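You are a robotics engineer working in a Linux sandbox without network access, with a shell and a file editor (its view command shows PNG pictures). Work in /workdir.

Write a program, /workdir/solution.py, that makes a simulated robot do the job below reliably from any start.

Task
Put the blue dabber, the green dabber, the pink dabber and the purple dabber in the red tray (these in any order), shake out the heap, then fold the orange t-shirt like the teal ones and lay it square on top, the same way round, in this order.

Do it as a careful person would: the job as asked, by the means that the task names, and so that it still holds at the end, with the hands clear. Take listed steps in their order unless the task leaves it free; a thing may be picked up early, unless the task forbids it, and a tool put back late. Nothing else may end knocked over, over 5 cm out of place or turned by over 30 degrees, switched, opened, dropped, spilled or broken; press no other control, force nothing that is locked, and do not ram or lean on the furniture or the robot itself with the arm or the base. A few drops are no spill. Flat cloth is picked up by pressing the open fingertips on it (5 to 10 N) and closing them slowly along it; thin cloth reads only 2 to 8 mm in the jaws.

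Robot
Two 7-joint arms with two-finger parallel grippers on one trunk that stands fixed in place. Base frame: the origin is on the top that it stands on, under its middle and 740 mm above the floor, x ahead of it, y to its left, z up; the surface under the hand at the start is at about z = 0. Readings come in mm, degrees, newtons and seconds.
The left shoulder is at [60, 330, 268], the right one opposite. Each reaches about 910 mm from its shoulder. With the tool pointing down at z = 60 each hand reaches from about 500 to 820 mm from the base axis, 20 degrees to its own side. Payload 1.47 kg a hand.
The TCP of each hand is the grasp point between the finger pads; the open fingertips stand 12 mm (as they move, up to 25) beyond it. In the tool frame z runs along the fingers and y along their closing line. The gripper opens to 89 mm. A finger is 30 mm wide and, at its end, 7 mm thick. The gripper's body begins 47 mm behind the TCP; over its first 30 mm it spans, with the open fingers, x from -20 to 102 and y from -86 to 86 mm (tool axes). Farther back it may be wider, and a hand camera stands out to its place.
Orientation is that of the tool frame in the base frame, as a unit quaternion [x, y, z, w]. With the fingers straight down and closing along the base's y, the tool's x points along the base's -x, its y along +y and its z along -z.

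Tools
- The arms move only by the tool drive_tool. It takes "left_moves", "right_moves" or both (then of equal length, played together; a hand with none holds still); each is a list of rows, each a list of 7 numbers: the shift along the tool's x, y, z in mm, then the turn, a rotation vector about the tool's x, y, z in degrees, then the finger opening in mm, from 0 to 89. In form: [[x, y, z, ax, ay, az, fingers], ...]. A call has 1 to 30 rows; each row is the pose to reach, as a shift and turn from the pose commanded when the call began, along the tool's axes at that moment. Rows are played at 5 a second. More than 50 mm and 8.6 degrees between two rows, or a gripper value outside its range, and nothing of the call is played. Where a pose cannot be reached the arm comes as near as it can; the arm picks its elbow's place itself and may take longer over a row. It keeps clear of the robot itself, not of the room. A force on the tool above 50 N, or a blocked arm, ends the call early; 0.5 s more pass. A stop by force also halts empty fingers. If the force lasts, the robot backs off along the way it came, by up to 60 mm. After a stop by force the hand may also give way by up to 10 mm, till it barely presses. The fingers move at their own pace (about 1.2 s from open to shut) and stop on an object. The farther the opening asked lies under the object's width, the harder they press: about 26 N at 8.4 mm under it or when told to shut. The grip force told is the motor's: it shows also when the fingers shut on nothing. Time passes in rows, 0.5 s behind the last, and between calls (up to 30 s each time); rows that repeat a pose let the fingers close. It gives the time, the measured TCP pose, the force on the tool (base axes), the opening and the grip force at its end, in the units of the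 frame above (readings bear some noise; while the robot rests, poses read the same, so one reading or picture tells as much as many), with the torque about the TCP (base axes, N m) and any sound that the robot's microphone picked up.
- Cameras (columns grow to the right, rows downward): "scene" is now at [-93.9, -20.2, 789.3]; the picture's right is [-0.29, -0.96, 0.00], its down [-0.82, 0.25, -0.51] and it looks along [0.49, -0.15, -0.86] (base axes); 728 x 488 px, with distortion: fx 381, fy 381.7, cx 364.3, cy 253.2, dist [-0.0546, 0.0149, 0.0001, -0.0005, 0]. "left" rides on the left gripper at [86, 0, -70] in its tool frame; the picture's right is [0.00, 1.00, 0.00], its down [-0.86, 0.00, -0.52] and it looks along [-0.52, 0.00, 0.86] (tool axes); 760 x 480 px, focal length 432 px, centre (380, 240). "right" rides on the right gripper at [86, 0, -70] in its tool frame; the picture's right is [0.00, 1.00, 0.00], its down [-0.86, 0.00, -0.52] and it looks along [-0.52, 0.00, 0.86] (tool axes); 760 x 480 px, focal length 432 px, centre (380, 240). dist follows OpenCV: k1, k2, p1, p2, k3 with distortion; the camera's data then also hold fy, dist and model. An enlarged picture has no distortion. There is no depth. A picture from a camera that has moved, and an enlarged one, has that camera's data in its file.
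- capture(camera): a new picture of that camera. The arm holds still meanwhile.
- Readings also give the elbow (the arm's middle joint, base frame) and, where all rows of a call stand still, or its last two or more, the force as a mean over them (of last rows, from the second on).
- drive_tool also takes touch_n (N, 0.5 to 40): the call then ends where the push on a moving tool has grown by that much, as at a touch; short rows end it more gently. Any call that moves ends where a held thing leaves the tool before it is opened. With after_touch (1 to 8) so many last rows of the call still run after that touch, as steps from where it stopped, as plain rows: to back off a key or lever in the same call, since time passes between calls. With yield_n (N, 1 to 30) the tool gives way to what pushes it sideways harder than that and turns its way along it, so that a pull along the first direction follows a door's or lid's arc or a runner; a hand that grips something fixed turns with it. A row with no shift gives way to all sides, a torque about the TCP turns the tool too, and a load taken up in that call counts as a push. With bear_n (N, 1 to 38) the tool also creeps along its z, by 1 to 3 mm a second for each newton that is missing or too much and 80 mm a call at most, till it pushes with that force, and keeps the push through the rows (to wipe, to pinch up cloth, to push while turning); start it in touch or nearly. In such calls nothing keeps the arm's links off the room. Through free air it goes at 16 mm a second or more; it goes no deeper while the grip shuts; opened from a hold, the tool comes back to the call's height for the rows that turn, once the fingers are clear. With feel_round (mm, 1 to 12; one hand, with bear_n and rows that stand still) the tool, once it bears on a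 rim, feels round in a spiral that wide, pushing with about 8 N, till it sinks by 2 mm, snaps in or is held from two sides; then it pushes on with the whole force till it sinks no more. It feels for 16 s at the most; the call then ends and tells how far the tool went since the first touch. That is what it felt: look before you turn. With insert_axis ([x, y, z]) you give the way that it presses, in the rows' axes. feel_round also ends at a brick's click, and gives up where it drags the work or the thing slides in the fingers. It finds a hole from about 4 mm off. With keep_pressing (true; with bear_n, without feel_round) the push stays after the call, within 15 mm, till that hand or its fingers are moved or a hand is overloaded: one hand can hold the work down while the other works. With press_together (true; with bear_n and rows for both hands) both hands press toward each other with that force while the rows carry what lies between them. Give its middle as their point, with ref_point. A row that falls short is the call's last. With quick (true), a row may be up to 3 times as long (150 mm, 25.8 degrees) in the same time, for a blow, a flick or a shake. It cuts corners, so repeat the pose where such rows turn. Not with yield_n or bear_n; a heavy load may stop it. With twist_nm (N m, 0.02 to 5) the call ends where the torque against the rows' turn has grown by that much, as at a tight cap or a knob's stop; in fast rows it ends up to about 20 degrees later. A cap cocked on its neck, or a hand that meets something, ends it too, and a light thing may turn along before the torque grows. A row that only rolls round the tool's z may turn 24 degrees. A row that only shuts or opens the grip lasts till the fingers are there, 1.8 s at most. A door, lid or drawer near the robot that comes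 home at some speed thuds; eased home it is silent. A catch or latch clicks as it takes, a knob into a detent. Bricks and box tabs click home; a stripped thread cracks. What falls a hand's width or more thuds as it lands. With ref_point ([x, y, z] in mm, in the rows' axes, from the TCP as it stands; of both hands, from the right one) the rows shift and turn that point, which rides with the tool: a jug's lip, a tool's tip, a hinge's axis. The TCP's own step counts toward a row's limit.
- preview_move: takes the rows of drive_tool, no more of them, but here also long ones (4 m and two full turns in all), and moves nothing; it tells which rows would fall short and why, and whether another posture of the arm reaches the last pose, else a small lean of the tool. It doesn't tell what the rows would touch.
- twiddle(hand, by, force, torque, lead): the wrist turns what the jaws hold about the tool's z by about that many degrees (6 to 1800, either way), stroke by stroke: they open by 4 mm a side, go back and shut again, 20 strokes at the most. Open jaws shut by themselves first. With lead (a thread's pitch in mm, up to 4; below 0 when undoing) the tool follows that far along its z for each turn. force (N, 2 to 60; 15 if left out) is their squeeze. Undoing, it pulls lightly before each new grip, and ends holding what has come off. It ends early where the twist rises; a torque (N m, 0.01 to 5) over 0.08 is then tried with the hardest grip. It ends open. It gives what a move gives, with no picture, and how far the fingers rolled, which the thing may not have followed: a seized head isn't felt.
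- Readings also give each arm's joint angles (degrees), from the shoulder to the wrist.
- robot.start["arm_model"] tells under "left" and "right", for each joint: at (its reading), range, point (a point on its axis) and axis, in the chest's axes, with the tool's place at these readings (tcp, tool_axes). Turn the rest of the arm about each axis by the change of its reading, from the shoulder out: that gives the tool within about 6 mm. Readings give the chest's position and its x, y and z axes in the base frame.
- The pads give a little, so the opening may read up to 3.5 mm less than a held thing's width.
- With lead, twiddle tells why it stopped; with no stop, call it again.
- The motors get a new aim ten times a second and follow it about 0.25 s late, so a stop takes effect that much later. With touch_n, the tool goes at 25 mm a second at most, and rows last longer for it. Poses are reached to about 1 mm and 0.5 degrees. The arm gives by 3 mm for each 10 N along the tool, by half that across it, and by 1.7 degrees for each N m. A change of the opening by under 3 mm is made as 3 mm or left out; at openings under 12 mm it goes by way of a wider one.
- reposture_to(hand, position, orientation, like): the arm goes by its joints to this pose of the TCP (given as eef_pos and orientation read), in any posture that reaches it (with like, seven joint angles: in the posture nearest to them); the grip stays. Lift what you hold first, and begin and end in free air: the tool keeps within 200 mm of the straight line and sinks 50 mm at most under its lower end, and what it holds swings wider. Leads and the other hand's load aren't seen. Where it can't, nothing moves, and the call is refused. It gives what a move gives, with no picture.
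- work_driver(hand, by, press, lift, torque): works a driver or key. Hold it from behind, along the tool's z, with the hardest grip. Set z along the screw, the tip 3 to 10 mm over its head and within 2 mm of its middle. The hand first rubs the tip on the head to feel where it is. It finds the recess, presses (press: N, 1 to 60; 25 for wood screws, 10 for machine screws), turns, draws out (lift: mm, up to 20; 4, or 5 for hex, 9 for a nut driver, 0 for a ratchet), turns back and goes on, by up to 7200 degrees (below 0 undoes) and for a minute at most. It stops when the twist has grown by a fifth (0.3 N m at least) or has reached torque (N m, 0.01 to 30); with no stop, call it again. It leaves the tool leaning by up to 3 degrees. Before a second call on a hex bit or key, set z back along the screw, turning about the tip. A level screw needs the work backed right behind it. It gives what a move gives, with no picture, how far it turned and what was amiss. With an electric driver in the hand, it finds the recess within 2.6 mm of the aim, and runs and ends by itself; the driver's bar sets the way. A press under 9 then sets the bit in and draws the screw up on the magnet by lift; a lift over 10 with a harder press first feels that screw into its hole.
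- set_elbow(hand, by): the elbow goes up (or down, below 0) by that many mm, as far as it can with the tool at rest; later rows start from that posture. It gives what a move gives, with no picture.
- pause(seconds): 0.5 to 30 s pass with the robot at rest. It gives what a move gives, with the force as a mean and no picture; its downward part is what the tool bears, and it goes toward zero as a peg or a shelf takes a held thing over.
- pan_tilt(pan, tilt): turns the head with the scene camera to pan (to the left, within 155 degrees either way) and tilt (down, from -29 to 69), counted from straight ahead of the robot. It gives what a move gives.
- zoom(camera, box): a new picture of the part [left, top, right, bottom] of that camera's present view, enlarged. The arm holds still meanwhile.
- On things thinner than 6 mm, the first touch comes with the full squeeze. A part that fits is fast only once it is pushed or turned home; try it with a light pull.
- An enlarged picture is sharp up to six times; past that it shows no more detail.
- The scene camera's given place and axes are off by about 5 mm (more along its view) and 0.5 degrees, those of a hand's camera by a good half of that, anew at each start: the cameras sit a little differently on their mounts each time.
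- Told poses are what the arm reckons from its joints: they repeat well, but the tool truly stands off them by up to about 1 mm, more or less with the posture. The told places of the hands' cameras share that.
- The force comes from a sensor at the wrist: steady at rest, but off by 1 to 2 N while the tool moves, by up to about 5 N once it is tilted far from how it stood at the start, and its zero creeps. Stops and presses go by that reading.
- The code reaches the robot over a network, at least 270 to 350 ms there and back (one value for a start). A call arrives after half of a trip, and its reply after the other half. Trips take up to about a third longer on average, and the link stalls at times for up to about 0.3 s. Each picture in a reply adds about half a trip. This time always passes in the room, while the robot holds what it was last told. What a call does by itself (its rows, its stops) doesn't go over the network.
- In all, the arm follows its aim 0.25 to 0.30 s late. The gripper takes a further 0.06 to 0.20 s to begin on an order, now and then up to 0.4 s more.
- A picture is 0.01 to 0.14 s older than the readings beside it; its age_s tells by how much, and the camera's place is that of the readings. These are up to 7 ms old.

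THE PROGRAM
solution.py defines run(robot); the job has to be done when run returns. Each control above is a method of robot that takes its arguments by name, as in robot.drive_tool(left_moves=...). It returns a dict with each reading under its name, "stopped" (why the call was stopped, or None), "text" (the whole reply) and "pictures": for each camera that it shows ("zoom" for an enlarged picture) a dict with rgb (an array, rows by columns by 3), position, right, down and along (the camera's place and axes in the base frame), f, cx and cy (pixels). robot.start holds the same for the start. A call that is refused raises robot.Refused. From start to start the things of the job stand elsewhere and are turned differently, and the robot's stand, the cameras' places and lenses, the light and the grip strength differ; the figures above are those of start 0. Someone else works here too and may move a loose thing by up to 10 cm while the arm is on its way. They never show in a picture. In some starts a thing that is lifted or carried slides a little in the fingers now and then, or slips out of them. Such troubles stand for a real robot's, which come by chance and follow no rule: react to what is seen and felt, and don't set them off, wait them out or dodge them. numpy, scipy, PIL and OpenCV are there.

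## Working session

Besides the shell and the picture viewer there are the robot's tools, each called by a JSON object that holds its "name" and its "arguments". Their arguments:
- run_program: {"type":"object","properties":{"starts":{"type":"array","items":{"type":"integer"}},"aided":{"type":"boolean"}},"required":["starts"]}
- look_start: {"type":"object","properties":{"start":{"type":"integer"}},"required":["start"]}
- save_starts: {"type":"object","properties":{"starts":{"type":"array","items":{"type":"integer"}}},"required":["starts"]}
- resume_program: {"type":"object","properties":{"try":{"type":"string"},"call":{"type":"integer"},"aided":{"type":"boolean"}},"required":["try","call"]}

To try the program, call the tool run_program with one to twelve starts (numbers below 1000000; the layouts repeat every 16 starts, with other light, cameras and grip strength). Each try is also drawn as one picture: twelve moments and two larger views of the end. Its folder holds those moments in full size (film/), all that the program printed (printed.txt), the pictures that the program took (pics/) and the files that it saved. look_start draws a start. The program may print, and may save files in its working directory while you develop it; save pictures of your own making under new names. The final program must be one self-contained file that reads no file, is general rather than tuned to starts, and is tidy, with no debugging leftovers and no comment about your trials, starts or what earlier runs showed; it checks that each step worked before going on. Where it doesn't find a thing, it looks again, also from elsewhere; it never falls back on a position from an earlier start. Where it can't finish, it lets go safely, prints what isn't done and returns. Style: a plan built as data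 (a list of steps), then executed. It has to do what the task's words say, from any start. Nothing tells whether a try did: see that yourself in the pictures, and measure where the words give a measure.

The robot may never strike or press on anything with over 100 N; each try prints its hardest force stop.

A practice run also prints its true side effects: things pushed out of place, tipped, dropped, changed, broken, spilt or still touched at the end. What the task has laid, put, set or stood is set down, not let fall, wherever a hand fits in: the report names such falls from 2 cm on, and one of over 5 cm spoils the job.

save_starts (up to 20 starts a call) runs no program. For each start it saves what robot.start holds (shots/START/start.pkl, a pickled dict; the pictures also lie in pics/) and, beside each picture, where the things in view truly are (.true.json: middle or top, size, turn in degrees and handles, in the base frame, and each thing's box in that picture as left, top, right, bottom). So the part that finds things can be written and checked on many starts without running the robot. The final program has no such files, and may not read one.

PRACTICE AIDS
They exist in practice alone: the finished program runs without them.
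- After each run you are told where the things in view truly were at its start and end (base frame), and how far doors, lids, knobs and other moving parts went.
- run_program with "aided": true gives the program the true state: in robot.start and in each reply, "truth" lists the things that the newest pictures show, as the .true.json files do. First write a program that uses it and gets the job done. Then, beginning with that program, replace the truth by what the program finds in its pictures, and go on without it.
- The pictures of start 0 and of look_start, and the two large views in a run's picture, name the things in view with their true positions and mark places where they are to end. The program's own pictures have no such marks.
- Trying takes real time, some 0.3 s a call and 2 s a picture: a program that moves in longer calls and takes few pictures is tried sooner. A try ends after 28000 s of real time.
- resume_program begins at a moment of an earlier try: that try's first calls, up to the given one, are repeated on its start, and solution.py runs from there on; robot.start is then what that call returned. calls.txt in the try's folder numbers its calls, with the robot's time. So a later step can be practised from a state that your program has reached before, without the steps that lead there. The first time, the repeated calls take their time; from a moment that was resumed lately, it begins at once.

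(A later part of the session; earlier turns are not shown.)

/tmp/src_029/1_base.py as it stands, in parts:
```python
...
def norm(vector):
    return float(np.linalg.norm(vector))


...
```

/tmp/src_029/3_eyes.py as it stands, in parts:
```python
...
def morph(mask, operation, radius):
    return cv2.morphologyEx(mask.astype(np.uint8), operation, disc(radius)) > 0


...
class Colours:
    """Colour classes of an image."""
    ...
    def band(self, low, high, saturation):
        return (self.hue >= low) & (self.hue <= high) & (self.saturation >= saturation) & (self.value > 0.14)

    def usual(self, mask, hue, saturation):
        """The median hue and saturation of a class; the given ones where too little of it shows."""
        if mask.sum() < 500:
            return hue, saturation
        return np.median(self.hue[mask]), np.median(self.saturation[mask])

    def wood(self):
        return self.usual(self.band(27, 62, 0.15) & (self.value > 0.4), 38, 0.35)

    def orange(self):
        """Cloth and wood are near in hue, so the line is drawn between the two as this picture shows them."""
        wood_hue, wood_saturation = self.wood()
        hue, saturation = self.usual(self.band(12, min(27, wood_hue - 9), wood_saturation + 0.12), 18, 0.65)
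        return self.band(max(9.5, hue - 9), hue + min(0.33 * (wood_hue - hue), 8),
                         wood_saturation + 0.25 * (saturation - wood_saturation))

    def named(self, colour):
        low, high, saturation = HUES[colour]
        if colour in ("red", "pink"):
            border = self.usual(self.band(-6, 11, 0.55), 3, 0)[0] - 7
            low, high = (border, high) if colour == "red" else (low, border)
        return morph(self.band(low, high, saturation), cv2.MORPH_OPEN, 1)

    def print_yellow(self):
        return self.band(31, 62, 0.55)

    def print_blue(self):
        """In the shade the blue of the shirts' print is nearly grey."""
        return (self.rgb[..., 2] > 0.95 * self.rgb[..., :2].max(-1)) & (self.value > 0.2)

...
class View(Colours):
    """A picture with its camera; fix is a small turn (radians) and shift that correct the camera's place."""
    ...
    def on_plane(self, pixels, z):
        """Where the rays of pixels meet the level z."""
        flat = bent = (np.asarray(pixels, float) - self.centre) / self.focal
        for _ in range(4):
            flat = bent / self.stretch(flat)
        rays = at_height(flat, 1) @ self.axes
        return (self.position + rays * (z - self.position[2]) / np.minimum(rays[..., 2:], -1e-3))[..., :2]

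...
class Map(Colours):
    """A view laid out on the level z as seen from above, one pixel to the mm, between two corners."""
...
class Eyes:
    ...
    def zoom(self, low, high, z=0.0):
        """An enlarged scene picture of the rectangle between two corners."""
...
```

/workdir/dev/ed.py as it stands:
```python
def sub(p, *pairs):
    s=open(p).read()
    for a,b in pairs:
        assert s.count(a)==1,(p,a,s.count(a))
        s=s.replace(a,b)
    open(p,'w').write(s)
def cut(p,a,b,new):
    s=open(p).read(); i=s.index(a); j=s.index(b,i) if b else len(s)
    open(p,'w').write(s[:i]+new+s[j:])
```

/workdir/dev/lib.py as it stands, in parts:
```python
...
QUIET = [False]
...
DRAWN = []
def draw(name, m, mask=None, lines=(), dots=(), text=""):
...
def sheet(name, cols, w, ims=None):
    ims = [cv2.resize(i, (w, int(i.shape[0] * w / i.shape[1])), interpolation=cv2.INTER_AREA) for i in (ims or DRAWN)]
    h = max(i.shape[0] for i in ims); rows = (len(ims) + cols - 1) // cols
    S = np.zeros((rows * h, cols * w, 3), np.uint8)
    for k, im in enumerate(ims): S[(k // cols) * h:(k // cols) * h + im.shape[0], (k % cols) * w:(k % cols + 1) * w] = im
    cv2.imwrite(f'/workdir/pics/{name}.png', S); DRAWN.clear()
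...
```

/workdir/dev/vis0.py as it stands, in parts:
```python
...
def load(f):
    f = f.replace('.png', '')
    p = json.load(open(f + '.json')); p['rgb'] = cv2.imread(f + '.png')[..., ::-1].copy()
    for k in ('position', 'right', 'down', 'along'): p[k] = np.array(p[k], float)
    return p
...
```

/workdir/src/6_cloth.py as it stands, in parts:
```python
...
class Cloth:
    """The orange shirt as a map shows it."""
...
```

```bash
cd /workdir && cat src/8_fold.py src/9_plan.py; cat build.sh dev/hooks.py dev/t3.py dev/x0.py dev/x1.py dev/fixes.sh dev/lib.py
```

```text
# ------------------------------------------------------------------------------------------- folding

HEM_BEYOND = 0.0        # the hem is laid past the collar, for the fold rolls toward the hem when the packet turns over
FOLD_ROLL = 20.0
STRIP_BITE, PACKET_BITE = 26.0, 34.0
CARRY_Z = 280.0


def see_flat_shirt(job, folded=()):
    cloth = see_shirt(job)
    shirt = flat_shirt(cloth, job.heading, folded)
    if not shirt:
        draw("bad", cloth.map, cloth.mask)  #DEV
        raise Disorder("the shirt does not lie straight and flat")
    job.heading = shirt.heading
    return cloth, shirt


def fold_side(job, side, folded):
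    """Folds one side in with its sleeve: one hand takes it near the hem, the other at the sleeve.

    The first fold keeps its distance from the collar, the second from the first.
    """
    arms = job.arms
    cloth, shirt = see_flat_shirt(job, folded)
    outward = shirt.heading + 90 * side
    local = shirt.local(cloth.points)
    collar = np.percentile(local[local[:, 0] > local[:, 0].max() - 26, 1], [1, 99]).mean()
    grips, creases = {}, {}
    for hand, along, bite in (("left", 50, 22), ("right", SHIRT_LENGTH - 108, 30)):
        middle = shirt.world([along, 0])
        xy = middle + (cloth.edge(middle, outward) - bite) * unit(outward)
        grips[hand] = Grip(xy, outward, 180 + shirt.heading, 36).make_room(job, outward + 180, 70)
        aside = STRIP_WIDTH / 2 - cloth.edge(middle, outward + 180, 40) if folded else side * collar * along / SHIRT_LENGTH - 7
        creases[hand] = STRIP_WIDTH / 2 - 1.5 + np.clip(aside, -12, 12)
    draw("side", cloth.map, cloth.mask, [], [g.xy for g in grips.values()]); note("creases", creases)  #DEV
    pinch(job, cloth, grips, z=5)

    def poses(turn, rise, opening=0, further=0):
        """The flap turned over by an angle."""
        result = {}
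        for hand, grip in grips.items():
            along, across = shirt.local(grip.xy)
            flap = side * across - creases[hand]
            across = creases[hand] + 4 + (flap - 4) * np.cos(turn) - further
            result[hand] = Pose(shirt.world([along, side * across]), rise + 0.8 * flap * np.sin(turn), grip.yaw, opening)
        return result

    arms.move(*[poses(turn, 3 + 3 * turn) for turn in np.linspace(0, np.pi, 9)[1:]])
    check_hold(arms)
    arms.move(*[poses(np.pi, 14, 20, 6)] * 3)
    arms.move(poses(np.pi, 16, 20, 34), poses(np.pi, 70, 20, 42), shift=15)


def fold_in_half(job):
    """Takes the strip by its hem and lays that over the sleeves, which stay where they are."""
    arms = job.arms
    cloth, strip = see_flat_shirt(job, (1, -1))
    back, bite = strip.heading + 180, STRIP_BITE
    lower, upper = ([side * cloth.edge(strip.world([along, 0]), strip.heading + 90 * side, 20) for side in (1, -1)]
                    for along in (50, SHIRT_LENGTH - 90))
    top = np.percentile(strip.local(cloth.points)[:, 0], 99.8)
    grips = {}
    for (hand, side), border in zip(SIDE.items(), lower):
        start = strip.world([100, border - 28 * side])
        grips[hand] = Grip(start + (cloth.edge(start, back) - bite) * unit(back), back - 20 * side, back + 70 * side, bite + 16)
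    draw("half", cloth.map, cloth.mask, [], [g.xy for g in grips.values()])  #DEV
    hems = {hand: strip.local(grip.xy)[0] - bite for hand, grip in grips.items()}
    pinch(job, cloth, grips, z=6)

    def poses(share, z, opening=0, further=0):
        result = {}
        for hand, grip in grips.items():
            along = strip.local(grip.xy)[0]
            way = np.array([top + HEM_BEYOND + hems[hand] - 2 * along, np.mean(upper) - np.mean(lower)])
            result[hand] = Pose(grip.xy + (share * way + [further, 0]) @ strip.axes(), z,
                                grip.yaw + 35 * share * SIDE[hand], opening)
        return result

    arms.move(*[poses((1 - np.cos(t)) / 2, 3 + 25 * t / np.pi + 135 * np.sin(t)) for t in np.linspace(0, np.pi, 15)[1:]])
    check_hold(arms)
    arms.move(*[poses(1, 28, 26, 8)] * 3, poses(1, 28, 26, 42), poses(1, 80, 26, 48), shift=15)


def measure_packet(cloth, heading, size):
    """The box of the folded shirt, if it is square and about that size."""
    packet = bounding_box(cloth.points, heading, 0.1)
    filled = len(cloth.points) / packet.size.prod()
    note("packet", packet.origin, round(packet.heading, 1), packet.size, "filled", round(100 * filled))  #DEV
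    draw("packet", cloth.map, cloth.mask, [packet.corners()])  #DEV
    if np.abs(packet.size - size).max() > 24 or filled < 0.82:
        raise Disorder("the shirt is not folded neatly")
    return packet


def lift_packet(job):
    """Pinches the packet at its fold and lifts it till it hangs with its front toward the robot.

    Gives the place between the hands, and how far each hand is from the middle line.
    """
    arms = job.arms
    cloth = see_shirt(job, 10)
    packet = measure_packet(cloth, job.heading, FOLDED_SIZE - [FOLD_ROLL - FOLD_BULGE, 0])
    back = packet.heading + 180
    grips = {}
    for hand, side in SIDE.items():
        start = packet.world([0, side * (packet.size[1] / 2 - 30)])
        grips[hand] = Grip(start + (cloth.edge(start, back) - PACKET_BITE) * unit(back), back, back + 90 * side,
                           PACKET_BITE + 20, dip=7)
    pinch(job, cloth, grips, z=16, force=9, thickness=4)
    arms.move(*[{hand: replace(grip, xy=grip.xy - ahead * unit(back)).pose(z, 0) for hand, grip in grips.items()}
                for ahead, z in ((5, 40), (50, 110), (110, 190), (120, CARRY_Z))])
    check_hold(arms)
    left, right = (arms.tip(hand)[:2] for hand in HANDS)
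    job.eyes.zoom((left + right) / 2 - 170, (left + right) / 2 + 170, 120)  #DEV
    return Frame((left + right) / 2, packet.heading), norm(left - right) / 2


def lay_on_pile(job):
    """Carries the hanging packet to the pile's near end and drapes it on from there, which turns it front up."""
    arms = job.arms
    survey_things(job)
    lifted, spread = lift_packet(job)
    first, last, low = -FOLDED_SIZE[0] / 2 - 16, FOLDED_SIZE[0] / 2 - PACKET_BITE + 6, PILE_HEIGHT + 17

    def poses(place, along, z, opening=0, trail=0):
        """Both hands across a place, the fingers trailing by an angle, each wrist rolled no further than it can."""
        result = {}
        for hand, side in SIDE.items():
            xy, yaw = place.world([along, side * (spread + 3)]), place.heading + 180 + 90 * side
            yaw += np.clip(roll(hand, xy, yaw), -165, 165) - roll(hand, xy, yaw)
            crossed = xy[1] * side < 0
            result[hand] = Pose(xy, z, yaw, opening, tilt=crossed * trail * unit(bearing(hand, xy) - 90 * side))
        return result

    for _ in range(3):
        pile = job.pile
        way = [poses(Frame(lifted.origin + k * (pile.world([first, 0]) - lifted.origin),
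                           lifted.heading + k * (pile.heading - lifted.heading)), 0, CARRY_Z, trail=15 * k)
               for k in np.linspace(0, 1, 7)]
        arms.move(*way[1:])
        check_hold(arms)
        if not pile_has_moved(job):
            break
        arms.move(*way[-2::-1])
        find_pile(job)
    else:
        raise Setback("the pile does not stay in place")
    arms.move(poses(pile, first, 220, trail=15), poses(pile, -30, 155, trail=10), poses(pile, last - 20, low + 20),
              poses(pile, last, low), shift=25)
    job.eyes.zoom(pile.origin - 170, pile.origin + 170, 50)  #DEV
    arms.move(*[poses(pile, last - 6 + opening / 2, low, opening) for opening in (20, 32, 44, 44)])
    arms.move(poses(pile, last + 28, low + 12, 44), poses(pile, last + 52, low + 15, 44), poses(pile, last + 58, HOVER, 44), shift=15)


def look_down(job, xy, z):
    """A map of a place from the nearer hand's camera, which is turned to look straight down on it."""
    arms = job.arms
    hand, other = sorted(HANDS, key=lambda hand: norm(xy - SHOULDER[hand]))
    arms.park([other])
    toward = bearing(hand, xy)
    above = Pose(Frame(xy, toward).world([20, -29]), 290, toward + 340, 89, lean=-31)
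    arms.travel(hand, above)
    arms.move({hand: above})
    return Map(job.eyes.hand(hand), z, xy - 190, xy + 190)


def check_pile(job):
    """The shirt has to lie within the pile's edges, with its print in the middle at the fold."""
    pile = job.pile
    cloth = Cloth(look_down(job, pile.origin, PILE_HEIGHT + 12))
    draw("pile", cloth.map, None, [pile.corners()])  #DEV
    job.arms.park()
    job.eyes.zoom(pile.origin - 150, pile.origin + 150, 50)  #DEV
    packet = measure_packet(cloth, pile.heading, FOLDED_SIZE)
    water = pile.local(cloth.map.points(cloth.map.named("blue") & cloth.mask)).mean(0) if cloth.shows_print else (0, 0)
    note("final", pile.local(packet.corners()) - pile.local(pile.corners()), "water", water)  #DEV
    if np.abs(pile.local(packet.corners()) - pile.local(pile.corners())).max() > 24 or water[0] < 50 or abs(water[1]) > 22:
        raise Disorder("the shirt does not lie square on the pile")


# ------------------------------------------------------------------------------------------ the plan

@dataclass
class Step:
    name: str
    action: Callable
    arguments: tuple = ()
    tries: int = 4          # in a row
    back_to: str = None     # where to take up the job if they do not help


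SHAKE = "shake out the heap and lay the shirt flat"
FRESH_STARTS = 4
UNREADABLE = (ValueError, IndexError, cv2.error)        # raised by measuring a picture that lacks the thing
PLAN = [
    Step("look round", survey_room),
    Step("calibrate the scene camera", calibrate_scene_camera),
    *[Step(f"put the {colour} dabber in the red tray", stow_dabber, (colour,), 6) for colour in DABBERS],
    Step("see that all dabbers are in the tray", check_dabbers),
    Step(SHAKE, shake_out, (), 8),
    Step("fold in the left side", fold_side, (1, ()), 3, SHAKE),
    Step("fold in the right side", fold_side, (-1, (1,)), 3, SHAKE),
    Step("fold the shirt in half", fold_in_half, (), 3, SHAKE),
    Step("lay it on the teal pile", lay_on_pile, (), 3, SHAKE),
    Step("see that it lies square on the pile", check_pile, (), 2, SHAKE),
    Step("see that the dabbers are still in the tray", check_dabbers),
]


def set_down(job):
    """Brings what the hands hold down to the table: cloth is drawn out along the free lane."""
    arms = job.arms
    full = holding(arms)
    if any(arms.width(hand) > 14 for hand in full):
        arms.move({hand: arms.pose(hand, z=LYING_GRIP_Z) for hand in full}, touch_n=3)
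    elif any(arms.tip(hand)[2] > 40 for hand in full):
        arms.move({hand: arms.pose(hand, z=max(arms.tip(hand)[2], CARRY_Z)) for hand in HANDS}, within=60)
        arms.park([hand for hand in HANDS if hand not in full])
        tips = np.array([arms.tip(hand)[:2] for hand in full])
        held = Frame(tips.mean(0), wrap(heading_of(tips[0] - tips[1]) - 90) if len(full) == 2 else 0)
        lane = free_middle(job)

        def poses(ahead, turned, z):
            place = Frame(lane + [ahead, 0], turned * held.heading)
            return {hand: Pose(place.world(held.local(xy)), z, arms.pose(hand).yaw + place.heading - held.heading)
                    for hand, xy in zip(full, tips)}

        arms.move(poses(0, 1, 500), poses(0, 0.5, 500), poses(0, 0, 500), poses(150, 0, 460), poses(-150, 0, 100),
                  poses(-150, 0, 25))


def open_hands(job):
    arms = job.arms
    arms.move(*[{hand: arms.pose(hand, opening=min(max(arms.width(hand) + 14, 30), 60)) for hand in HANDS}] * 4)


def let_go(job):
    """Sets down what is held, opens the hands and takes them away; each part is tried even if another fails."""
    for part in (set_down, open_hands, lambda job: job.arms.park()):
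        try:
            part(job)
        except (Setback, job.arms.robot.Refused) as trouble:
            print(f"while letting go: {trouble}")


def attempt(job, step):
    """Tries a step till it has worked, letting go after each setback. Tells whether it did."""
    for _ in range(step.tries):
        try:
            note("STEP", step.name)  #DEV
            step.action(job, *step.arguments)
            return True
        except (Setback, job.arms.robot.Refused, *UNREADABLE) as trouble:
            print(f"{step.name}: {trouble}")
            note("SETBACK", trouble, "" if isinstance(trouble, Setback) else traceback.format_exc())  #DEV
            let_go(job)
            if isinstance(trouble, Disorder):
                break
    return False


def execute(job, plan):
    names = [step.name for step in plan]
    index, fresh_starts = 0, 0
    while index < len(plan):
        step = plan[index]
        if attempt(job, step):
            index += 1
        elif step.back_to and fresh_starts < FRESH_STARTS:
            index, fresh_starts = names.index(step.back_to), fresh_starts + 1
        else:
            print("Not done: " + "; ".join(names[index:]))
            return
    print("Done.")


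def run(robot):
    execute(Job(robot), PLAN)
#!/bin/bash
# build.sh dev/tN.py : development build
set -e; cd /workdir; cat src/[0-9]*.py dev/hooks.py "$@" > solution.py; python3 -m py_compile solution.py


# ---- development hooks
import os, time, pickle, traceback
np.set_printoptions(suppress=True, precision=1, linewidth=220)
T0 = time.time()
LOG = open("log.txt", "w")
START = int(os.getcwd().split("start")[-1].split("_")[0])
def note(*x):
    print("   ", " ".join(" ".join(str(v) for v in x).split()), file=LOG, flush=True)
COUNT = [0]
def draw(name, m, mask=None, lines=(), dots=(), text=""):
    im = np.ascontiguousarray(m.rgb[..., ::-1])
    if mask is not None:
        cs, _ = cv2.findContours(mask.astype(np.uint8), cv2.RETR_LIST, cv2.CHAIN_APPROX_NONE)
        cv2.drawContours(im, cs, -1, (0, 160, 0), 1)
    for l in lines:
        cv2.polylines(im, [np.round((m.high - np.array(l))[:, ::-1]).astype(np.int32)], True, (255, 0, 0), 1)
    for d in dots:
        cv2.circle(im, tuple(int(v) for v in (m.high - d)[::-1]), 4, (255, 0, 255), -1)
    cv2.putText(im, text, (3, im.shape[0] - 8), 0, 0.6, (0, 0, 0), 2)
    COUNT[0] += 1
    cv2.imwrite(f"d{COUNT[0]:02d}_{name}.png", im)
def keep(name, obj):
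    COUNT[0] += 1
    pickle.dump(obj, open(f"k{COUNT[0]:02d}_{name}.pkl", "wb"))
class Spy:
    def __init__(self, robot):
        self.r, self.start, self.Refused, self.n = robot, robot.start, robot.Refused, 0
        self.truth = robot.start.get("truth")
        self.seen = None
    def __getattr__(self, name):
        def call(**kw):
            self.n += 1
            try:
                r = getattr(self.r, name)(**kw)
            except self.Refused as e:
                print(f"#{self.n} {name} REFUSED {e}", file=LOG, flush=True); raise
            who = [f.name for f in traceback.extract_stack()[:-1] if f.name not in ("move", "play", "<genexpr>", "travel")][-1]
            s = f"#{self.n} {name[:5]} {who}"
            if "left_eef_pos" in r:
                s += f" t={r['time']:.0f}/{time.time() - T0:.0f}"
                for h in HANDS:
                    if h + "_moves" in kw or kw.get("hand") == h:
                        q = r[h + "_joint angles"]
                        s += f" |{h[0]} {np.round(r[h + '_eef_pos']).astype(int).tolist()} w{r[h + '_gripper_width']} F{np.round(r[h + '_contact_force']).astype(int).tolist()} e{np.round(r[h + '_elbow'][:2]).astype(int).tolist()} j{q[2]:.0f},{q[6]:.0f}".replace(", ", ",")
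                s += " " + " / ".join(l[:190] for l in r["text"].split("\n") if not l.startswith(("time", "left_", "right_", "chest", "head pan", "left joints allow", "right joints allow", "hardest press", "stops so far")) and "as much as was asked" not in l)
                if r["stopped"] and "as much as" in r["stopped"]: s += " touch"
            if name not in ("zoom", "capture"): print(s, file=LOG, flush=True)
            if r.get("truth"):
                self.truth = r["truth"]
                for t in r["truth"]:
                    if "orange" in t["name"] and name == "zoom":
                        s = f"truth {np.array(t['own_corners'], int).tolist()} neck {t['neck']} open {t['lies_open']} top {t['top_z']} mid {t['centre']} corners {np.array(t['corners'], int)[:, :2].tolist()}"
                        if s != self.seen: note(s)
                        self.seen = s
            return r
        return call

ROUNDS = 5
FRESH_STARTS = 0
def report(job):
    for t in job.arms.robot.truth or []:
        if "orange" in t["name"]: note("T", job.pile.local(np.array(t["corners"])[:, :2]).round(), "neck", job.pile.local(t["neck"][:2]).round(), t["neck"][2], "own", job.pile.local(np.array(t["own_corners"])[:, :2]).round(), t["top_z"])
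def run(robot):
    robot = Spy(robot)
    job = Job(robot)
    for s in PLAN[7:]: s.tries = 2
    for s in PLAN[:2]: attempt(job, s)
    keep("fix", (job.eyes.fix, job.far_edge))
    execute(job, PLAN[2:])
    job.eyes.zoom(job.pile.origin - 150, job.pile.origin + 150, 50); report(job)

def resume_job(robot, fixes):
    robot = Spy(robot)
    job = Job(robot)
    job.eyes.fix = np.array(fixes[START])
    survey_room(job); survey_things(job)
    return job
def top_view(job, xy, z, name):
    hand = "right"
    b = bearing(hand, xy)
    job.arms.travel(hand, Pose(xy - 35 * unit(b), 290, 180 + b, 0, 33))
    job.arms.move(*[{hand: Pose(xy - 35 * unit(b), 290, 180 + b, 89, 33)}])
    v = job.eyes.hand(hand)
    m = Map(v, z, xy - 170, xy + 170)
    mask = blobs(ndimage.binary_fill_holes(morph(morph(m.orange(), cv2.MORPH_OPEN, 2), cv2.MORPH_CLOSE, 8)))[0]
    h = job.pile.heading if z > 40 else job.heading
    box = bounding_box(m.points(mask), h, 0.1)
    note("TOP", name, box.size, job.pile.local(box.origin), round(box.heading - job.pile.heading, 1), round(mask.sum() / box.size.prod(), 2))
    draw(name, m, None, [job.pile.corners()])
    job.arms.park()
def variant():
    k = int(os.path.basename(os.getcwd()).split("_")[0])
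    return k

def report(job):
    for t in job.arms.robot.truth or []:
        if "orange" in t["name"]: note("T", job.pile.local(np.array(t["corners"])[:, :2]).round(), "neck", job.pile.local(t["neck"][:2]).round(), t["neck"][2], "own", job.pile.local(np.array(t["own_corners"])[:, :2]).round(), t["top_z"])
def run(robot):
    job = resume_job(robot, FIXES)
    for s in PLAN: s.tries = 1; s.back_to = None
    execute(job, PLAN[-3:-1]); report(job)
#!/bin/bash
# fixes.sh run base -> /tmp/fixes.py
python3 - <<PY
import glob,pickle
F={int(f.split('start')[1].split('/')[0]):[float(v) for v in pickle.load(open(f,'rb'))[0]] for f in sorted(glob.glob('/workdir/runs/*/k01_fix.pkl')) if int(f.split('/')[3][:3])>=18}
open('/tmp/fixes.py','w').write(f"\nFIXES={F}\nBASE=$1\n")
PY
# loads the src modules for offline tests
import glob, json, os, sys, cv2, numpy as np
sys.path.insert(0, '/workdir/dev')
for f in sorted(glob.glob('/workdir/src/[0-9]*.py')):
    exec(compile(open(f).read(), f, 'exec'))
from vis0 import load, save, top
np.set_printoptions(suppress=True, precision=1, linewidth=220)
QUIET = [False]
def note(*x):
    if not QUIET[0]: print("   ", *x)
DRAWN = []
def draw(name, m, mask=None, lines=(), dots=(), text=""):
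    im = np.ascontiguousarray(m.rgb[..., ::-1])
    if mask is not None:
        cs, _ = cv2.findContours(mask.astype(np.uint8), cv2.RETR_LIST, cv2.CHAIN_APPROX_NONE)
        cv2.drawContours(im, cs, -1, (0, 160, 0), 1)
    for l in lines:
        cv2.polylines(im, [np.round((m.high - np.array(l))[:, ::-1]).astype(np.int32)], True, (255, 0, 0), 1)
    for k, d in enumerate(dots):
        cv2.circle(im, tuple(int(v) for v in (m.high - d)[::-1]), 4, (255, 0, 255) if k else (0, 0, 0), -1)
    cv2.putText(im, text, (3, im.shape[0] - 8), 0, 0.6, (0, 0, 0), 2)
    DRAWN.append(im)
def sheet(name, cols, w, ims=None):
    ims = [cv2.resize(i, (w, int(i.shape[0] * w / i.shape[1])), interpolation=cv2.INTER_AREA) for i in (ims or DRAWN)]
    h = max(i.shape[0] for i in ims); rows = (len(ims) + cols - 1) // cols
    S = np.zeros((rows * h, cols * w, 3), np.uint8)
    for k, im in enumerate(ims): S[(k // cols) * h:(k // cols) * h + im.shape[0], (k % cols) * w:(k % cols + 1) * w] = im
    cv2.imwrite(f'/workdir/pics/{name}.png', S); DRAWN.clear()
def truth(n):
    out = {}
    for f in glob.glob(f'/workdir/shots/{n % 16}/pics/*.true.json'):
        for o in json.load(open(f))['things']: out[o['name']] = o
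    return out
import pickle
PILES={0:(365,315,118),1:(332,339,80),2:(381,364,62),3:(475,351,69),4:(369,358,62),5:(349,259,102),6:(448,339,116),7:(381,295,89),8:(436,324,74),9:(402,303,69),12:(433,380,67),14:(442,321,91)}
def run_views(d, kind='zoom'):
    fix, fe = pickle.load(open(glob.glob(f'/workdir/runs/{d}/k*_fix.pkl')[0],'rb'))
    return [(f, fix, fe) for f in sorted(glob.glob(f'/workdir/runs/{d}/pics/*{kind}.png'))]
class E:
    def __init__(s,v): s.v=v
    def map(s,low,high,z): return Map(s.v,z,low,high)
def shirt_views(d):
    """see_shirt pictures of a run (arms parked): first of each pair with the same window"""
    last=-9
    for f,fix,fe in run_views(d):
        p=load(f); v=View(p,fix)
        c=v.on_plane(np.array(v.hue.shape[::-1])/2,0); w=norm(v.on_plane([0,244],0)-v.on_plane([727,244],0))
        if abs(c[1])<30 and w>650:
            try: cl=Cloth(E(v),(30,-340),(fe+30,340))
            except Setback: continue
            white=(cl.map.saturation<0.2)[60:-200,150:-150].mean()+cl.map.black()[60:-200,150:-150].mean()
            if white<0.04 or len(cl.points)>130000: yield f,cl
```

```bash
cd /workdir && cat dev/q3.py; ls runs | tail -30; ls runs/033_start900008 runs/033_start900008/pics | head -120; df -h . | tail -1
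```

```text
exec(open('/workdir/dev/lib.py').read())
fs=sorted(glob.glob('/workdir/runs/033_start900008/pics/*zoom.png'))
fix,fe=pickle.load(open('/workdir/runs/033_start900008/k01_fix.pkl','rb'))
v=View(load(fs[-2]),fix); m=Map(v,4,np.array((30,-340)),np.array((fe+30,340)))
wh,ws=m.wood(); print(fs[-2],wh,ws,m.usual(m.band(12,min(27,wh-9),ws+.12),18,.65))
def im(a,lo,hi): return cv2.applyColorMap(np.clip((a-lo)/(hi-lo)*255,0,255).astype(np.uint8),cv2.COLORMAP_JET)
r=cv2.GaussianBlur(m.rgb.astype(np.float32),(0,0),1)+2
sheet('b',4,470,[m.rgb[...,::-1].copy(),im(m.hue,10,45),im(m.saturation,.2,.8),cv2.cvtColor(m.orange().astype(np.uint8)*255,cv2.COLOR_GRAY2BGR)])
for p in [(300,300),(440,560),(420,550),(470,580),(160,205),(520,500)]: print(p,m.rgb[p],m.hue[p].round(1),m.saturation[p].round(2))
029_start91
029_start93
029_start94
029_start95
030_start82
031_start82
032_start100
032_start101
032_start102
032_start105
032_start106
032_start107
032_start108
032_start111
032_start96
032_start97
032_start98
032_start99
033_start160000
033_start271841
033_start314162
033_start400003
033_start45610
033_start512004
033_start600005
033_start712006
033_start7885
033_start800007
033_start900008
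033_start990009
runs/033_start900008:
calls.txt
d02_corners.png
d03_hem.png
d04_hem.png
d05_hem.png
d06_last.png
d07_hem.png
d08_hem.png
d09_hem.png
d10_hem.png
d11_last.png
film
film.png
k01_fix.pkl
log.txt
pics
printed.txt
solution.py

runs/033_start900008/pics:
000_left.json
000_left.png
000_right.json
000_right.png
000_scene.json
000_scene.png
005_scene.json
005_scene.png
006_scene.json
006_scene.png
008_zoom.json
008_zoom.png
009_zoom.json
009_zoom.png
012_zoom.json
012_zoom.png
013_zoom.json
013_zoom.png
017_scene.json
017_scene.png
018_zoom.json
018_zoom.png
019_zoom.json
019_zoom.png
021_right.json
021_right.png
029_right.json
029_right.png
037_zoom.json
037_zoom.png
038_zoom.json
038_zoom.png
041_right.json
041_right.png
049_right.json
049_right.png
056_zoom.json
056_zoom.png
057_zoom.json
057_zoom.png
060_right.json
060_right.png
067_right.json
067_right.png
075_zoom.json
075_zoom.png
076_zoom.json
076_zoom.png
079_right.json
079_right.png
087_right.json
087_right.png
094_zoom.json
094_zoom.png
095_zoom.json
095_zoom.png
096_zoom.json
096_zoom.png
097_zoom.json
097_zoom.png
098_zoom.json
098_zoom.png
100_zoom.json
100_zoom.png
101_zoom.json
101_zoom.png
105_zoom.json
105_zoom.png
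114_scene.json
114_scene.png
123_zoom.json
123_zoom.png
124_zoom.json
124_zoom.png
125_zoom.json
125_zoom.png
127_zoom.json
127_zoom.png
128_zoom.json
128_zoom.png
129_zoom.json
129_zoom.png
132_zoom.json
132_zoom.png
145_scene.json
145_scene.png
153_zoom.json
153_zoom.png
154_zoom.json
154_zoom.png
155_zoom.json
155_zoom.png
156_zoom.json
156_zoom.png
157_zoom.json
157_zoom.png
158_zoom.json
158_zoom.png
162_zoom.json
/dev/vda        252G  4.6G   77G   6% /
```

```bash
cd /workdir && python3 dev/q3.py; ls runs | wc -l; ls runs/*/d*_side.png | wc -l; cat dev/vis0.py | head -40
```

```text
/workdir/runs/033_start900008/pics/332_zoom.png 47.899353 0.27644736 (np.float32(23.42035), np.float32(0.60413253))
(300, 300) [254 166 106] 24.4 0.58
(440, 560) [113  80  56] 24.6 0.51
(420, 550) [107  76  55] 24.0 0.49
(470, 580) [161  70  50] 11.2 0.69
(160, 205) [254 213 161] 34.1 0.36
(520, 500) [253 212 162] 28.6 0.42
122
124
import json, cv2, numpy as np
def load(f):
    f = f.replace('.png', '')
    p = json.load(open(f + '.json')); p['rgb'] = cv2.imread(f + '.png')[..., ::-1].copy()
    for k in ('position', 'right', 'down', 'along'): p[k] = np.array(p[k], float)
    return p
def project(p, X):
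    d = np.asarray(X, float) - p['position']
    z = d @ p['along']; x = d @ p['right'] / z; y = d @ p['down'] / z
    if p.get('dist') is not None:
        k1, k2, p1, p2, k3 = p['dist']; r2 = x * x + y * y; s = 1 + k1 * r2 + k2 * r2 ** 2 + k3 * r2 ** 3
        x, y = x * s + 2 * p1 * x * y + p2 * (r2 + 2 * x * x), y * s + p1 * (r2 + 2 * y * y) + 2 * p2 * x * y
    return np.stack([p['cx'] + p['f'] * x, p['cy'] + p.get('fy', p['f']) * y], -1)
def top(p, z=0, x0=620, x1=40, y0=330, y1=-330, s=1.5, grid=True):
    X, Y = np.meshgrid(np.arange(x0, x1, -1 / s), np.arange(y0, y1, -1 / s), indexing='ij')
    uv = project(p, np.stack([X, Y, X * 0 + z], -1)).astype(np.float32) - 0.5
    im = cv2.remap(p['rgb'], uv[..., 0], uv[..., 1], cv2.INTER_CUBIC)
    if grid:
        for x in range(0, 800, 50):
            for y in range(-700, 700, 50):
                c = (int((y0 - y) * s), int((x0 - x) * s))
                cv2.circle(im, c, 1, (0, 0, 255), -1)
                if x % 100 == 0 and y % 100 == 0: cv2.putText(im, f'{x},{y}', c, 0, 0.33, (0, 0, 160), 1)
    return im
def save(n, im): cv2.imwrite(f'/workdir/pics/{n}.png', im[..., ::-1] if im.ndim == 3 else im)
```

View /workdir/pics/b.png

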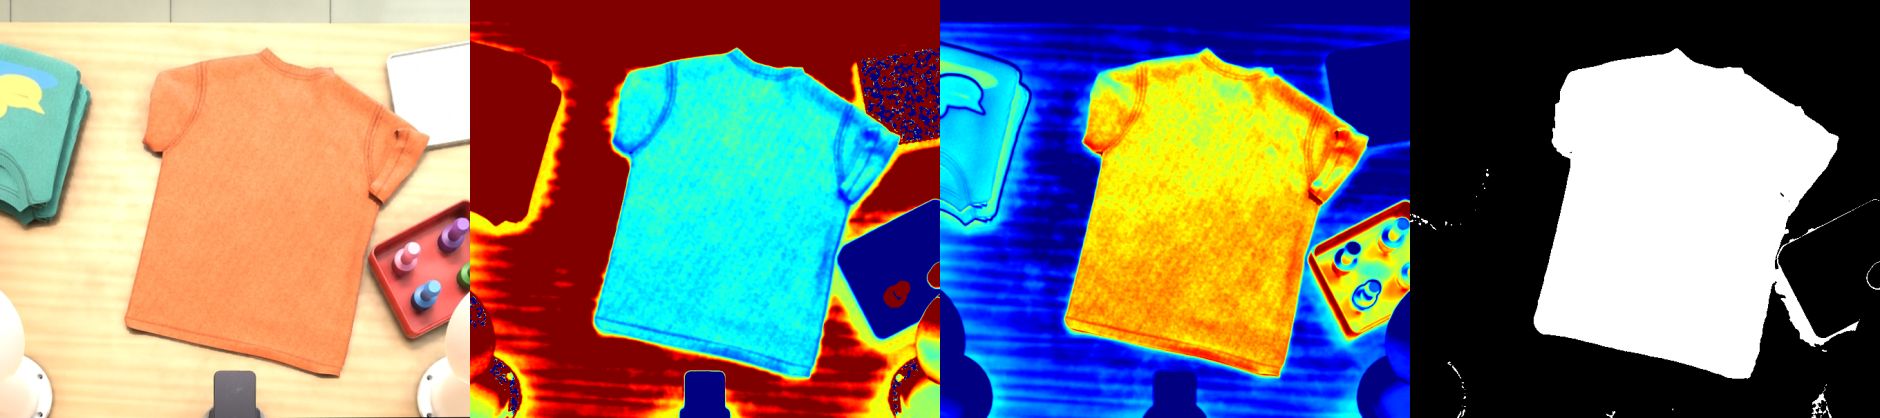

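```bash
cd /workdir && cat > dev/mkset.py <<'EOF'
exec(open('/workdir/dev/lib.py').read())
out=[]
for d in sorted(glob.glob('/workdir/runs/0[23]*')):
    k=glob.glob(d+'/k*_fix.pkl')
    if not k: continue
    fix,fe=pickle.load(open(k[0],'rb'))
    last=None
    for f in sorted(glob.glob(d+'/pics/*zoom.json')):
        p=json.load(open(f)); p['rgb']=np.zeros((4,4,3),np.uint8)
        v=View(p,fix); c=v.on_plane([364,244],0); w=norm(v.on_plane([0,244],0)-v.on_plane([727,244],0))
        n=int(os.path.basename(f)[:3])
        if abs(c[1])<30 and w>650:
            if last is None or n-last>5: out.append((f[:-5]+'.png',fix,fe))
            last=n
pickle.dump(out,open('/tmp/shirtset.pkl','wb')); print(len(out))
EOF
python3 dev/mkset.py
cat > dev/q4.py <<'EOF'
exec(open('/workdir/dev/lib.py').read())
S=pickle.load(open('/tmp/shirtset.pkl','rb'))
seen=set()
for f,fix,fe in S:
    d=f.split('/')[3]
    if d in seen or d[:3] not in ('029','032','033'): continue
    seen.add(d)
    m=Map(View(load(f),fix),4,np.array((30,-340)),np.array((fe+30,340)))
    cl=Cloth(m)
    inner=morph(cl.mask,cv2.MORPH_ERODE,8)&~morph(m.print_yellow()|m.named('blue')|m.print_blue(),cv2.MORPH_DILATE,5)
    wh,ws=m.wood(); h,s=m.usual(m.band(12,min(27,wh-9),ws+.12),18,.65); v=np.median(m.value[inner])
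    row=f"{d:16} wood {wh:.0f} {ws:.2f} cloth {h:.0f} {s:.2f} v {v:.2f} |"
    for a,b in ((0.2,.5),(.5,.7),(.7,.85),(.85,2)):
        q=inner&(m.value>a*v)&(m.value<=b*v)
        if q.sum()>50: row+=f" ds {np.percentile(m.saturation[q],1)-s:+.2f} dh {np.percentile(m.hue[q],99)-h:+.1f} |"
    tray=morph(m.named('red'),cv2.MORPH_OPEN,8); tray=ndimage.binary_fill_holes(morph(tray,cv2.MORPH_CLOSE,30))
    q=morph(tray,cv2.MORPH_DILATE,25)&~morph(tray,cv2.MORPH_DILATE,8)&(m.value<.7*v)&~morph(cl.mask,cv2.MORPH_DILATE,3)&(m.hue>12)
    if q.sum()>50: row+=f" shadow ds {np.percentile(m.saturation[q],90)-s:+.2f} dh {np.percentile(m.hue[q],10)-h:+.1f}"
    print(row)
EOF
python3 dev/q4.py
```

```text
225
029_start80      wood 40 0.29 cloth 18 0.71 v 0.88 | ds +0.05 dh +2.1 | ds -0.03 dh -0.1 | ds -0.09 dh +7.0 | ds -0.22 dh +4.3 | shadow ds -0.19 dh +10.1
029_start81      wood 39 0.31 cloth 18 0.69 v 0.75 | ds -0.01 dh -0.4 | ds -0.06 dh -0.2 | ds -0.11 dh +0.9 | ds -0.24 dh +2.5 | shadow ds -0.24 dh +9.9
029_start82      wood 41 0.26 cloth 18 0.69 v 0.86 | ds +0.04 dh -0.0 | ds -0.04 dh -0.7 | ds -0.09 dh +5.2 | ds -0.22 dh +3.8 | shadow ds -0.28 dh +13.2
029_start83      wood 40 0.29 cloth 18 0.68 v 0.83 | ds -0.01 dh +0.3 | ds -0.05 dh +3.1 | ds -0.08 dh +9.3 | ds -0.23 dh +4.2 | shadow ds -0.28 dh +15.4
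029_start84      wood 38 0.34 cloth 18 0.70 v 0.81 | ds +0.02 dh -0.6 | ds -0.04 dh -0.5 | ds -0.08 dh +1.0 | ds -0.26 dh +4.1 | shadow ds -0.15 dh +10.4
029_start85      wood 49 0.27 cloth 18 0.68 v 0.92 | ds -0.02 dh -0.4 | ds -0.04 dh +0.3 | ds -0.07 dh +5.4 | ds -0.28 dh +8.0 | shadow ds -0.19 dh +10.3
029_start87      wood 41 0.32 cloth 19 0.71 v 0.78 | ds +0.02 dh +1.0 | ds -0.03 dh -0.2 | ds -0.09 dh +6.7 | ds -0.21 dh +3.8 | shadow ds -0.16 dh +10.9
029_start88      wood 46 0.25 cloth 17 0.66 v 0.87 | ds -0.00 dh +1.7 | ds -0.04 dh -0.4 | ds -0.09 dh +0.7 | ds -0.24 dh +6.9 | shadow ds -0.26 dh +13.2
029_start91      wood 36 0.32 cloth 17 0.69 v 0.73 | ds +0.03 dh +0.4 | ds -0.05 dh -0.2 | ds -0.07 dh +0.9 | ds -0.20 dh +3.3 | shadow ds -0.18 dh +10.8
029_start93      wood 44 0.31 cloth 20 0.72 v 0.86 | ds -0.03 dh -1.0 | ds -0.05 dh -0.6 | ds -0.10 dh +4.9 | ds -0.24 dh +5.5 | shadow ds -0.22 dh +12.8
029_start94      wood 41 0.31 cloth 18 0.68 v 0.82 | ds +0.01 dh +4.2 | ds -0.26 dh -0.9 | ds -0.13 dh -0.1 | ds -0.20 dh +4.6 | shadow ds -0.14 dh +9.0
029_start95      wood 34 0.26 cloth 16 0.66 v 0.81 | ds +0.04 dh +4.2 | ds -0.03 dh +5.0 | ds -0.08 dh +10.6 | ds -0.22 dh +3.2 | shadow ds -0.20 dh +11.4
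032_start100     wood 38 0.37 cloth 18 0.73 v 0.85 | ds +0.00 dh -0.6 | ds -0.05 dh -0.8 | ds -0.09 dh +2.0 | ds -0.21 dh +5.7 | shadow ds -0.14 dh +9.6
032_start101     wood 39 0.25 cloth 17 0.66 v 0.77 | ds +0.01 dh -0.0 | ds -0.04 dh +0.0 | ds -0.06 dh +1.1 | ds -0.24 dh +2.7 | shadow ds -0.21 dh +13.4
032_start102     wood 37 0.35 cloth 18 0.71 v 0.81 | ds +0.03 dh +0.5 | ds -0.03 dh -0.4 | ds -0.07 dh +0.9 | ds -0.20 dh +4.2 | shadow ds -0.19 dh +10.9
032_start105     wood 39 0.34 cloth 18 0.72 v 0.82 | ds +0.02 dh +0.0 | ds -0.04 dh -0.3 | ds -0.10 dh +8.2 | ds -0.20 dh +4.2 | shadow ds -0.19 dh +12.0
032_start106     wood 39 0.29 cloth 18 0.70 v 0.75 | ds +0.05 dh +3.1 | ds -0.02 dh +4.5 | ds -0.08 dh +8.6 | ds -0.20 dh +2.9 | shadow ds -0.23 dh +11.8
032_start107     wood 39 0.35 cloth 18 0.71 v 0.76 | ds +0.02 dh -0.5 | ds -0.03 dh -0.6 | ds -0.06 dh +0.4 | ds -0.19 dh +3.3 | shadow ds -0.15 dh +10.9
032_start108     wood 43 0.29 cloth 17 0.71 v 0.90 | ds +0.02 dh +0.3 | ds -0.04 dh -0.7 | ds -0.09 dh +5.3 | ds -0.25 dh +7.5 | shadow ds -0.20 dh +10.0
032_start111     wood 39 0.26 cloth 18 0.68 v 0.80 | ds +0.04 dh +3.1 | ds -0.04 dh +5.6 | ds -0.09 dh +8.1 | ds -0.24 dh +3.5 | shadow ds -0.18 dh +10.1
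032_start96      wood 41 0.28 cloth 18 0.71 v 0.89 | ds +0.05 dh -0.5 | ds -0.03 dh -0.9 | ds -0.09 dh +6.6 | ds -0.23 dh +5.6 | shadow ds -0.19 dh +10.1
032_start97      wood 37 0.31 cloth 18 0.69 v 0.76 | ds -0.01 dh +0.4 | ds -0.05 dh +0.6 | ds -0.14 dh +1.4 | ds -0.24 dh +2.6 | shadow ds -0.23 dh +9.1
032_start98      wood 44 0.27 cloth 19 0.70 v 0.89 | ds +0.04 dh +0.3 | ds -0.04 dh -0.6 | ds -0.09 dh -0.2 | ds -0.24 dh +5.6 | shadow ds -0.25 dh +13.1
032_start99      wood 44 0.27 cloth 19 0.68 v 0.80 | ds +0.02 dh +1.2 | ds -0.04 dh +4.8 | ds -0.09 dh +8.1 | ds -0.23 dh +3.6 | shadow ds -0.28 dh +16.5
033_start160000  wood 42 0.25 cloth 18 0.69 v 0.88 | ds +0.04 dh +2.1 | ds -0.05 dh +0.9 | ds -0.10 dh +6.0 | ds -0.23 dh +4.3 | shadow ds -0.23 dh +11.2
033_start271841  wood 43 0.29 cloth 19 0.69 v 0.69 | ds +0.00 dh -0.4 | ds -0.05 dh -0.2 | ds -0.16 dh +0.5 | ds -0.24 dh +2.6 | shadow ds -0.24 dh +13.1
033_start314162  wood 40 0.28 cloth 18 0.70 v 0.87 | ds +0.03 dh -0.2 | ds -0.05 dh -0.9 | ds -0.09 dh +0.9 | ds -0.21 dh +4.7 | shadow ds -0.28 dh +13.2
033_start400003  wood 47 0.25 cloth 20 0.67 v 0.82 | ds +0.04 dh +4.4 | ds -0.05 dh +6.3 | ds -0.10 dh +0.6 | ds -0.25 dh +4.9 | shadow ds -0.29 dh +16.9
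033_start45610   wood 37 0.32 cloth 18 0.71 v 0.72 | ds +0.06 dh +2.2 | ds -0.02 dh +2.2 | ds -0.09 dh +8.7 | ds -0.17 dh +2.6 | shadow ds -0.21 dh +11.9
033_start512004  wood 46 0.28 cloth 19 0.69 v 0.88 | ds +0.02 dh +1.9 | ds -0.03 dh -0.7 | ds -0.13 dh +0.6 | ds -0.22 dh +6.2 | shadow ds -0.14 dh +9.5
033_start600005  wood 33 0.34 cloth 16 0.71 v 0.74 | ds -0.02 dh -0.2 | ds -0.04 dh +3.3 | ds -0.08 dh +8.0 | ds -0.22 dh +2.4 | shadow ds -0.20 dh +10.5
033_start712006  wood 47 0.28 cloth 18 0.69 v 0.85 | ds +0.01 dh +3.0 | ds -0.02 dh -0.6 | ds -0.05 dh -0.3 | ds -0.22 dh +6.8 | shadow ds -0.20 dh +11.2
033_start7885    wood 46 0.28 cloth 18 0.70 v 0.89 | ds -0.01 dh +1.6 | ds -0.05 dh -0.5 | ds -0.10 dh +5.0 | ds -0.24 dh +7.6 | shadow ds -0.27 dh +13.7
033_start800007  wood 41 0.29 cloth 18 0.69 v 0.80 | ds +0.02 dh +1.3 | ds -0.06 dh -0.6 | ds -0.09 dh +5.3 | ds -0.20 dh +3.3 | shadow ds -0.20 dh +11.8
033_start900008  wood 51 0.25 cloth 18 0.68 v 0.89 | ds +0.02 dh +4.4 | ds -0.02 dh -1.2 | ds -0.10 dh +0.1 | ds -0.22 dh +6.9 | shadow ds -0.20 dh +11.6
033_start990009  wood 41 0.31 cloth 19 0.72 v 0.82 | ds +0.02 dh -0.1 | ds -0.04 dh +2.3 | ds -0.09 dh +7.3 | ds -0.23 dh +4.4 | shadow ds -0.19 dh +11.5
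```

```bash
cd /workdir && cp -r src /tmp/src_033 && cat > /tmp/e.py <<'EOF'
exec(open('/workdir/dev/ed.py').read())
sub('/workdir/src/3_eyes.py',
('''    def usual(self, mask, hue, saturation):
        """The median hue and saturation of a class; the given ones where too little of it shows."""
        if mask.sum() < 500:
            return hue, saturation
        return np.median(self.hue[mask]), np.median(self.saturation[mask])

    def wood(self):
        return self.usual(self.band(27, 62, 0.15) & (self.value > 0.4), 38, 0.35)
''','''    def usual(self, mask, *otherwise):
        """The median hue, saturation and value of a class; the given ones where too little of it shows."""
        if mask.sum() < 500:
            return otherwise
        return [np.median(channel[mask]) for channel in (self.hue, self.saturation, self.value)]

    def wood(self):
        return self.usual(self.band(27, 62, 0.15) & (self.value > 0.4), 38, 0.35, 0.85)
'''),
('''        """Cloth and wood are near in hue, so the line is drawn between the two as this picture shows them."""
        wood_hue, wood_saturation = self.wood()
        hue, saturation = self.usual(self.band(12, min(27, wood_hue - 9), wood_saturation + 0.12), 18, 0.65)
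        return self.band(max(9.5, hue - 9), hue + min(0.33 * (wood_hue - hue), 8),
                         wood_saturation + 0.25 * (saturation - wood_saturation))
''','''        """Cloth and wood are near in hue, so the line is drawn between the two as this picture shows them.

        Both are more saturated in the shade.
        """
        wood_hue, wood_saturation, _ = self.wood()
        hue, saturation, value = self.usual(self.band(12, min(27, wood_hue - 9), wood_saturation + 0.12), 18, 0.65, 0.8)
        lit, shaded = 0.75 * wood_saturation + 0.25 * saturation, np.interp(self.value / value, (0.7, 1), (0.56, 0.34))
        return self.band(max(9.5, hue - 9), hue + min(0.33 * (wood_hue - hue), 8), np.maximum(lit, shaded))
'''),
('self.usual(self.band(-6, 11, 0.55), 3, 0)[0]','self.usual(self.band(-6, 11, 0.55), 3)[0]'))
EOF
python3 /tmp/e.py
cat > dev/q5.py <<'EOF'
exec(open('/workdir/dev/lib.py').read())
QUIET[0]=True
new=Colours.orange
def old(self):
    wood_hue, wood_saturation,_ = self.wood()
    hue, saturation,_ = self.usual(self.band(12, min(27, wood_hue - 9), wood_saturation + 0.12), 18, 0.65,.8)
    return self.band(max(9.5, hue - 9), hue + min(0.33 * (wood_hue - hue), 8), wood_saturation + 0.25 * (saturation - wood_saturation))
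R=[]
for f,fix,fe in pickle.load(open('/tmp/shirtset.pkl','rb')):
    m=Map(View(load(f),fix),4,np.array((30,-340)),np.array((fe+30,340)))
    try:
        Colours.orange=old; a=Cloth(m); Colours.orange=new; b=Cloth(m)
    except Setback: print('none',f); continue
    d=a.mask^b.mask
    R.append((morph(d,cv2.MORPH_OPEN,2).sum(),d.sum(),f,m,a.mask,b.mask))
    R.sort(key=lambda r:-r[0]); 
    if len(R)>8: R[8]=R[8][:3]
print([(int(r[0]),int(r[1])) for r in R[::10]])
for r in R[:8]:
    print(r[:3]); draw('x',r[3],r[5],text=r[2].split('/')[3]); DRAWN[-1][r[4]&~r[5]]=(255,0,0)
sheet('b',4,470)
EOF
time python3 dev/q5.py
```

```text
[(5478, 5657), (1523, 1768), (154, 829), (51, 998), (0, 355), (0, 149), (0, 432), (0, 118), (0, 365), (0, 118), (0, 142), (0, 51), (0, 169), (0, 226), (0, 249), (0, 251), (0, 431), (0, 409), (0, 287), (0, 362), (0, 73), (0, 389), (0, 187)]
(np.int64(5478), np.int64(5657), '/workdir/runs/033_start900008/pics/129_zoom.png')
(np.int64(3483), np.int64(4039), '/workdir/runs/029_start85/pics/132_zoom.png')
(np.int64(2797), np.int64(4064), '/workdir/runs/033_start900008/pics/251_zoom.png')
(np.int64(2717), np.int64(3494), '/workdir/runs/033_start900008/pics/189_zoom.png')
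(np.int64(2650), np.int64(4051), '/workdir/runs/033_start900008/pics/332_zoom.png')
(np.int64(2556), np.int64(3793), '/workdir/runs/033_start900008/pics/275_zoom.png')
(np.int64(2505), np.int64(3743), '/workdir/runs/033_start900008/pics/214_zoom.png')
(np.int64(2438), np.int64(3633), '/workdir/runs/033_start900008/pics/221_zoom.png')
real	1m4.270s
user	0m58.804s
sys	0m4.788s
```

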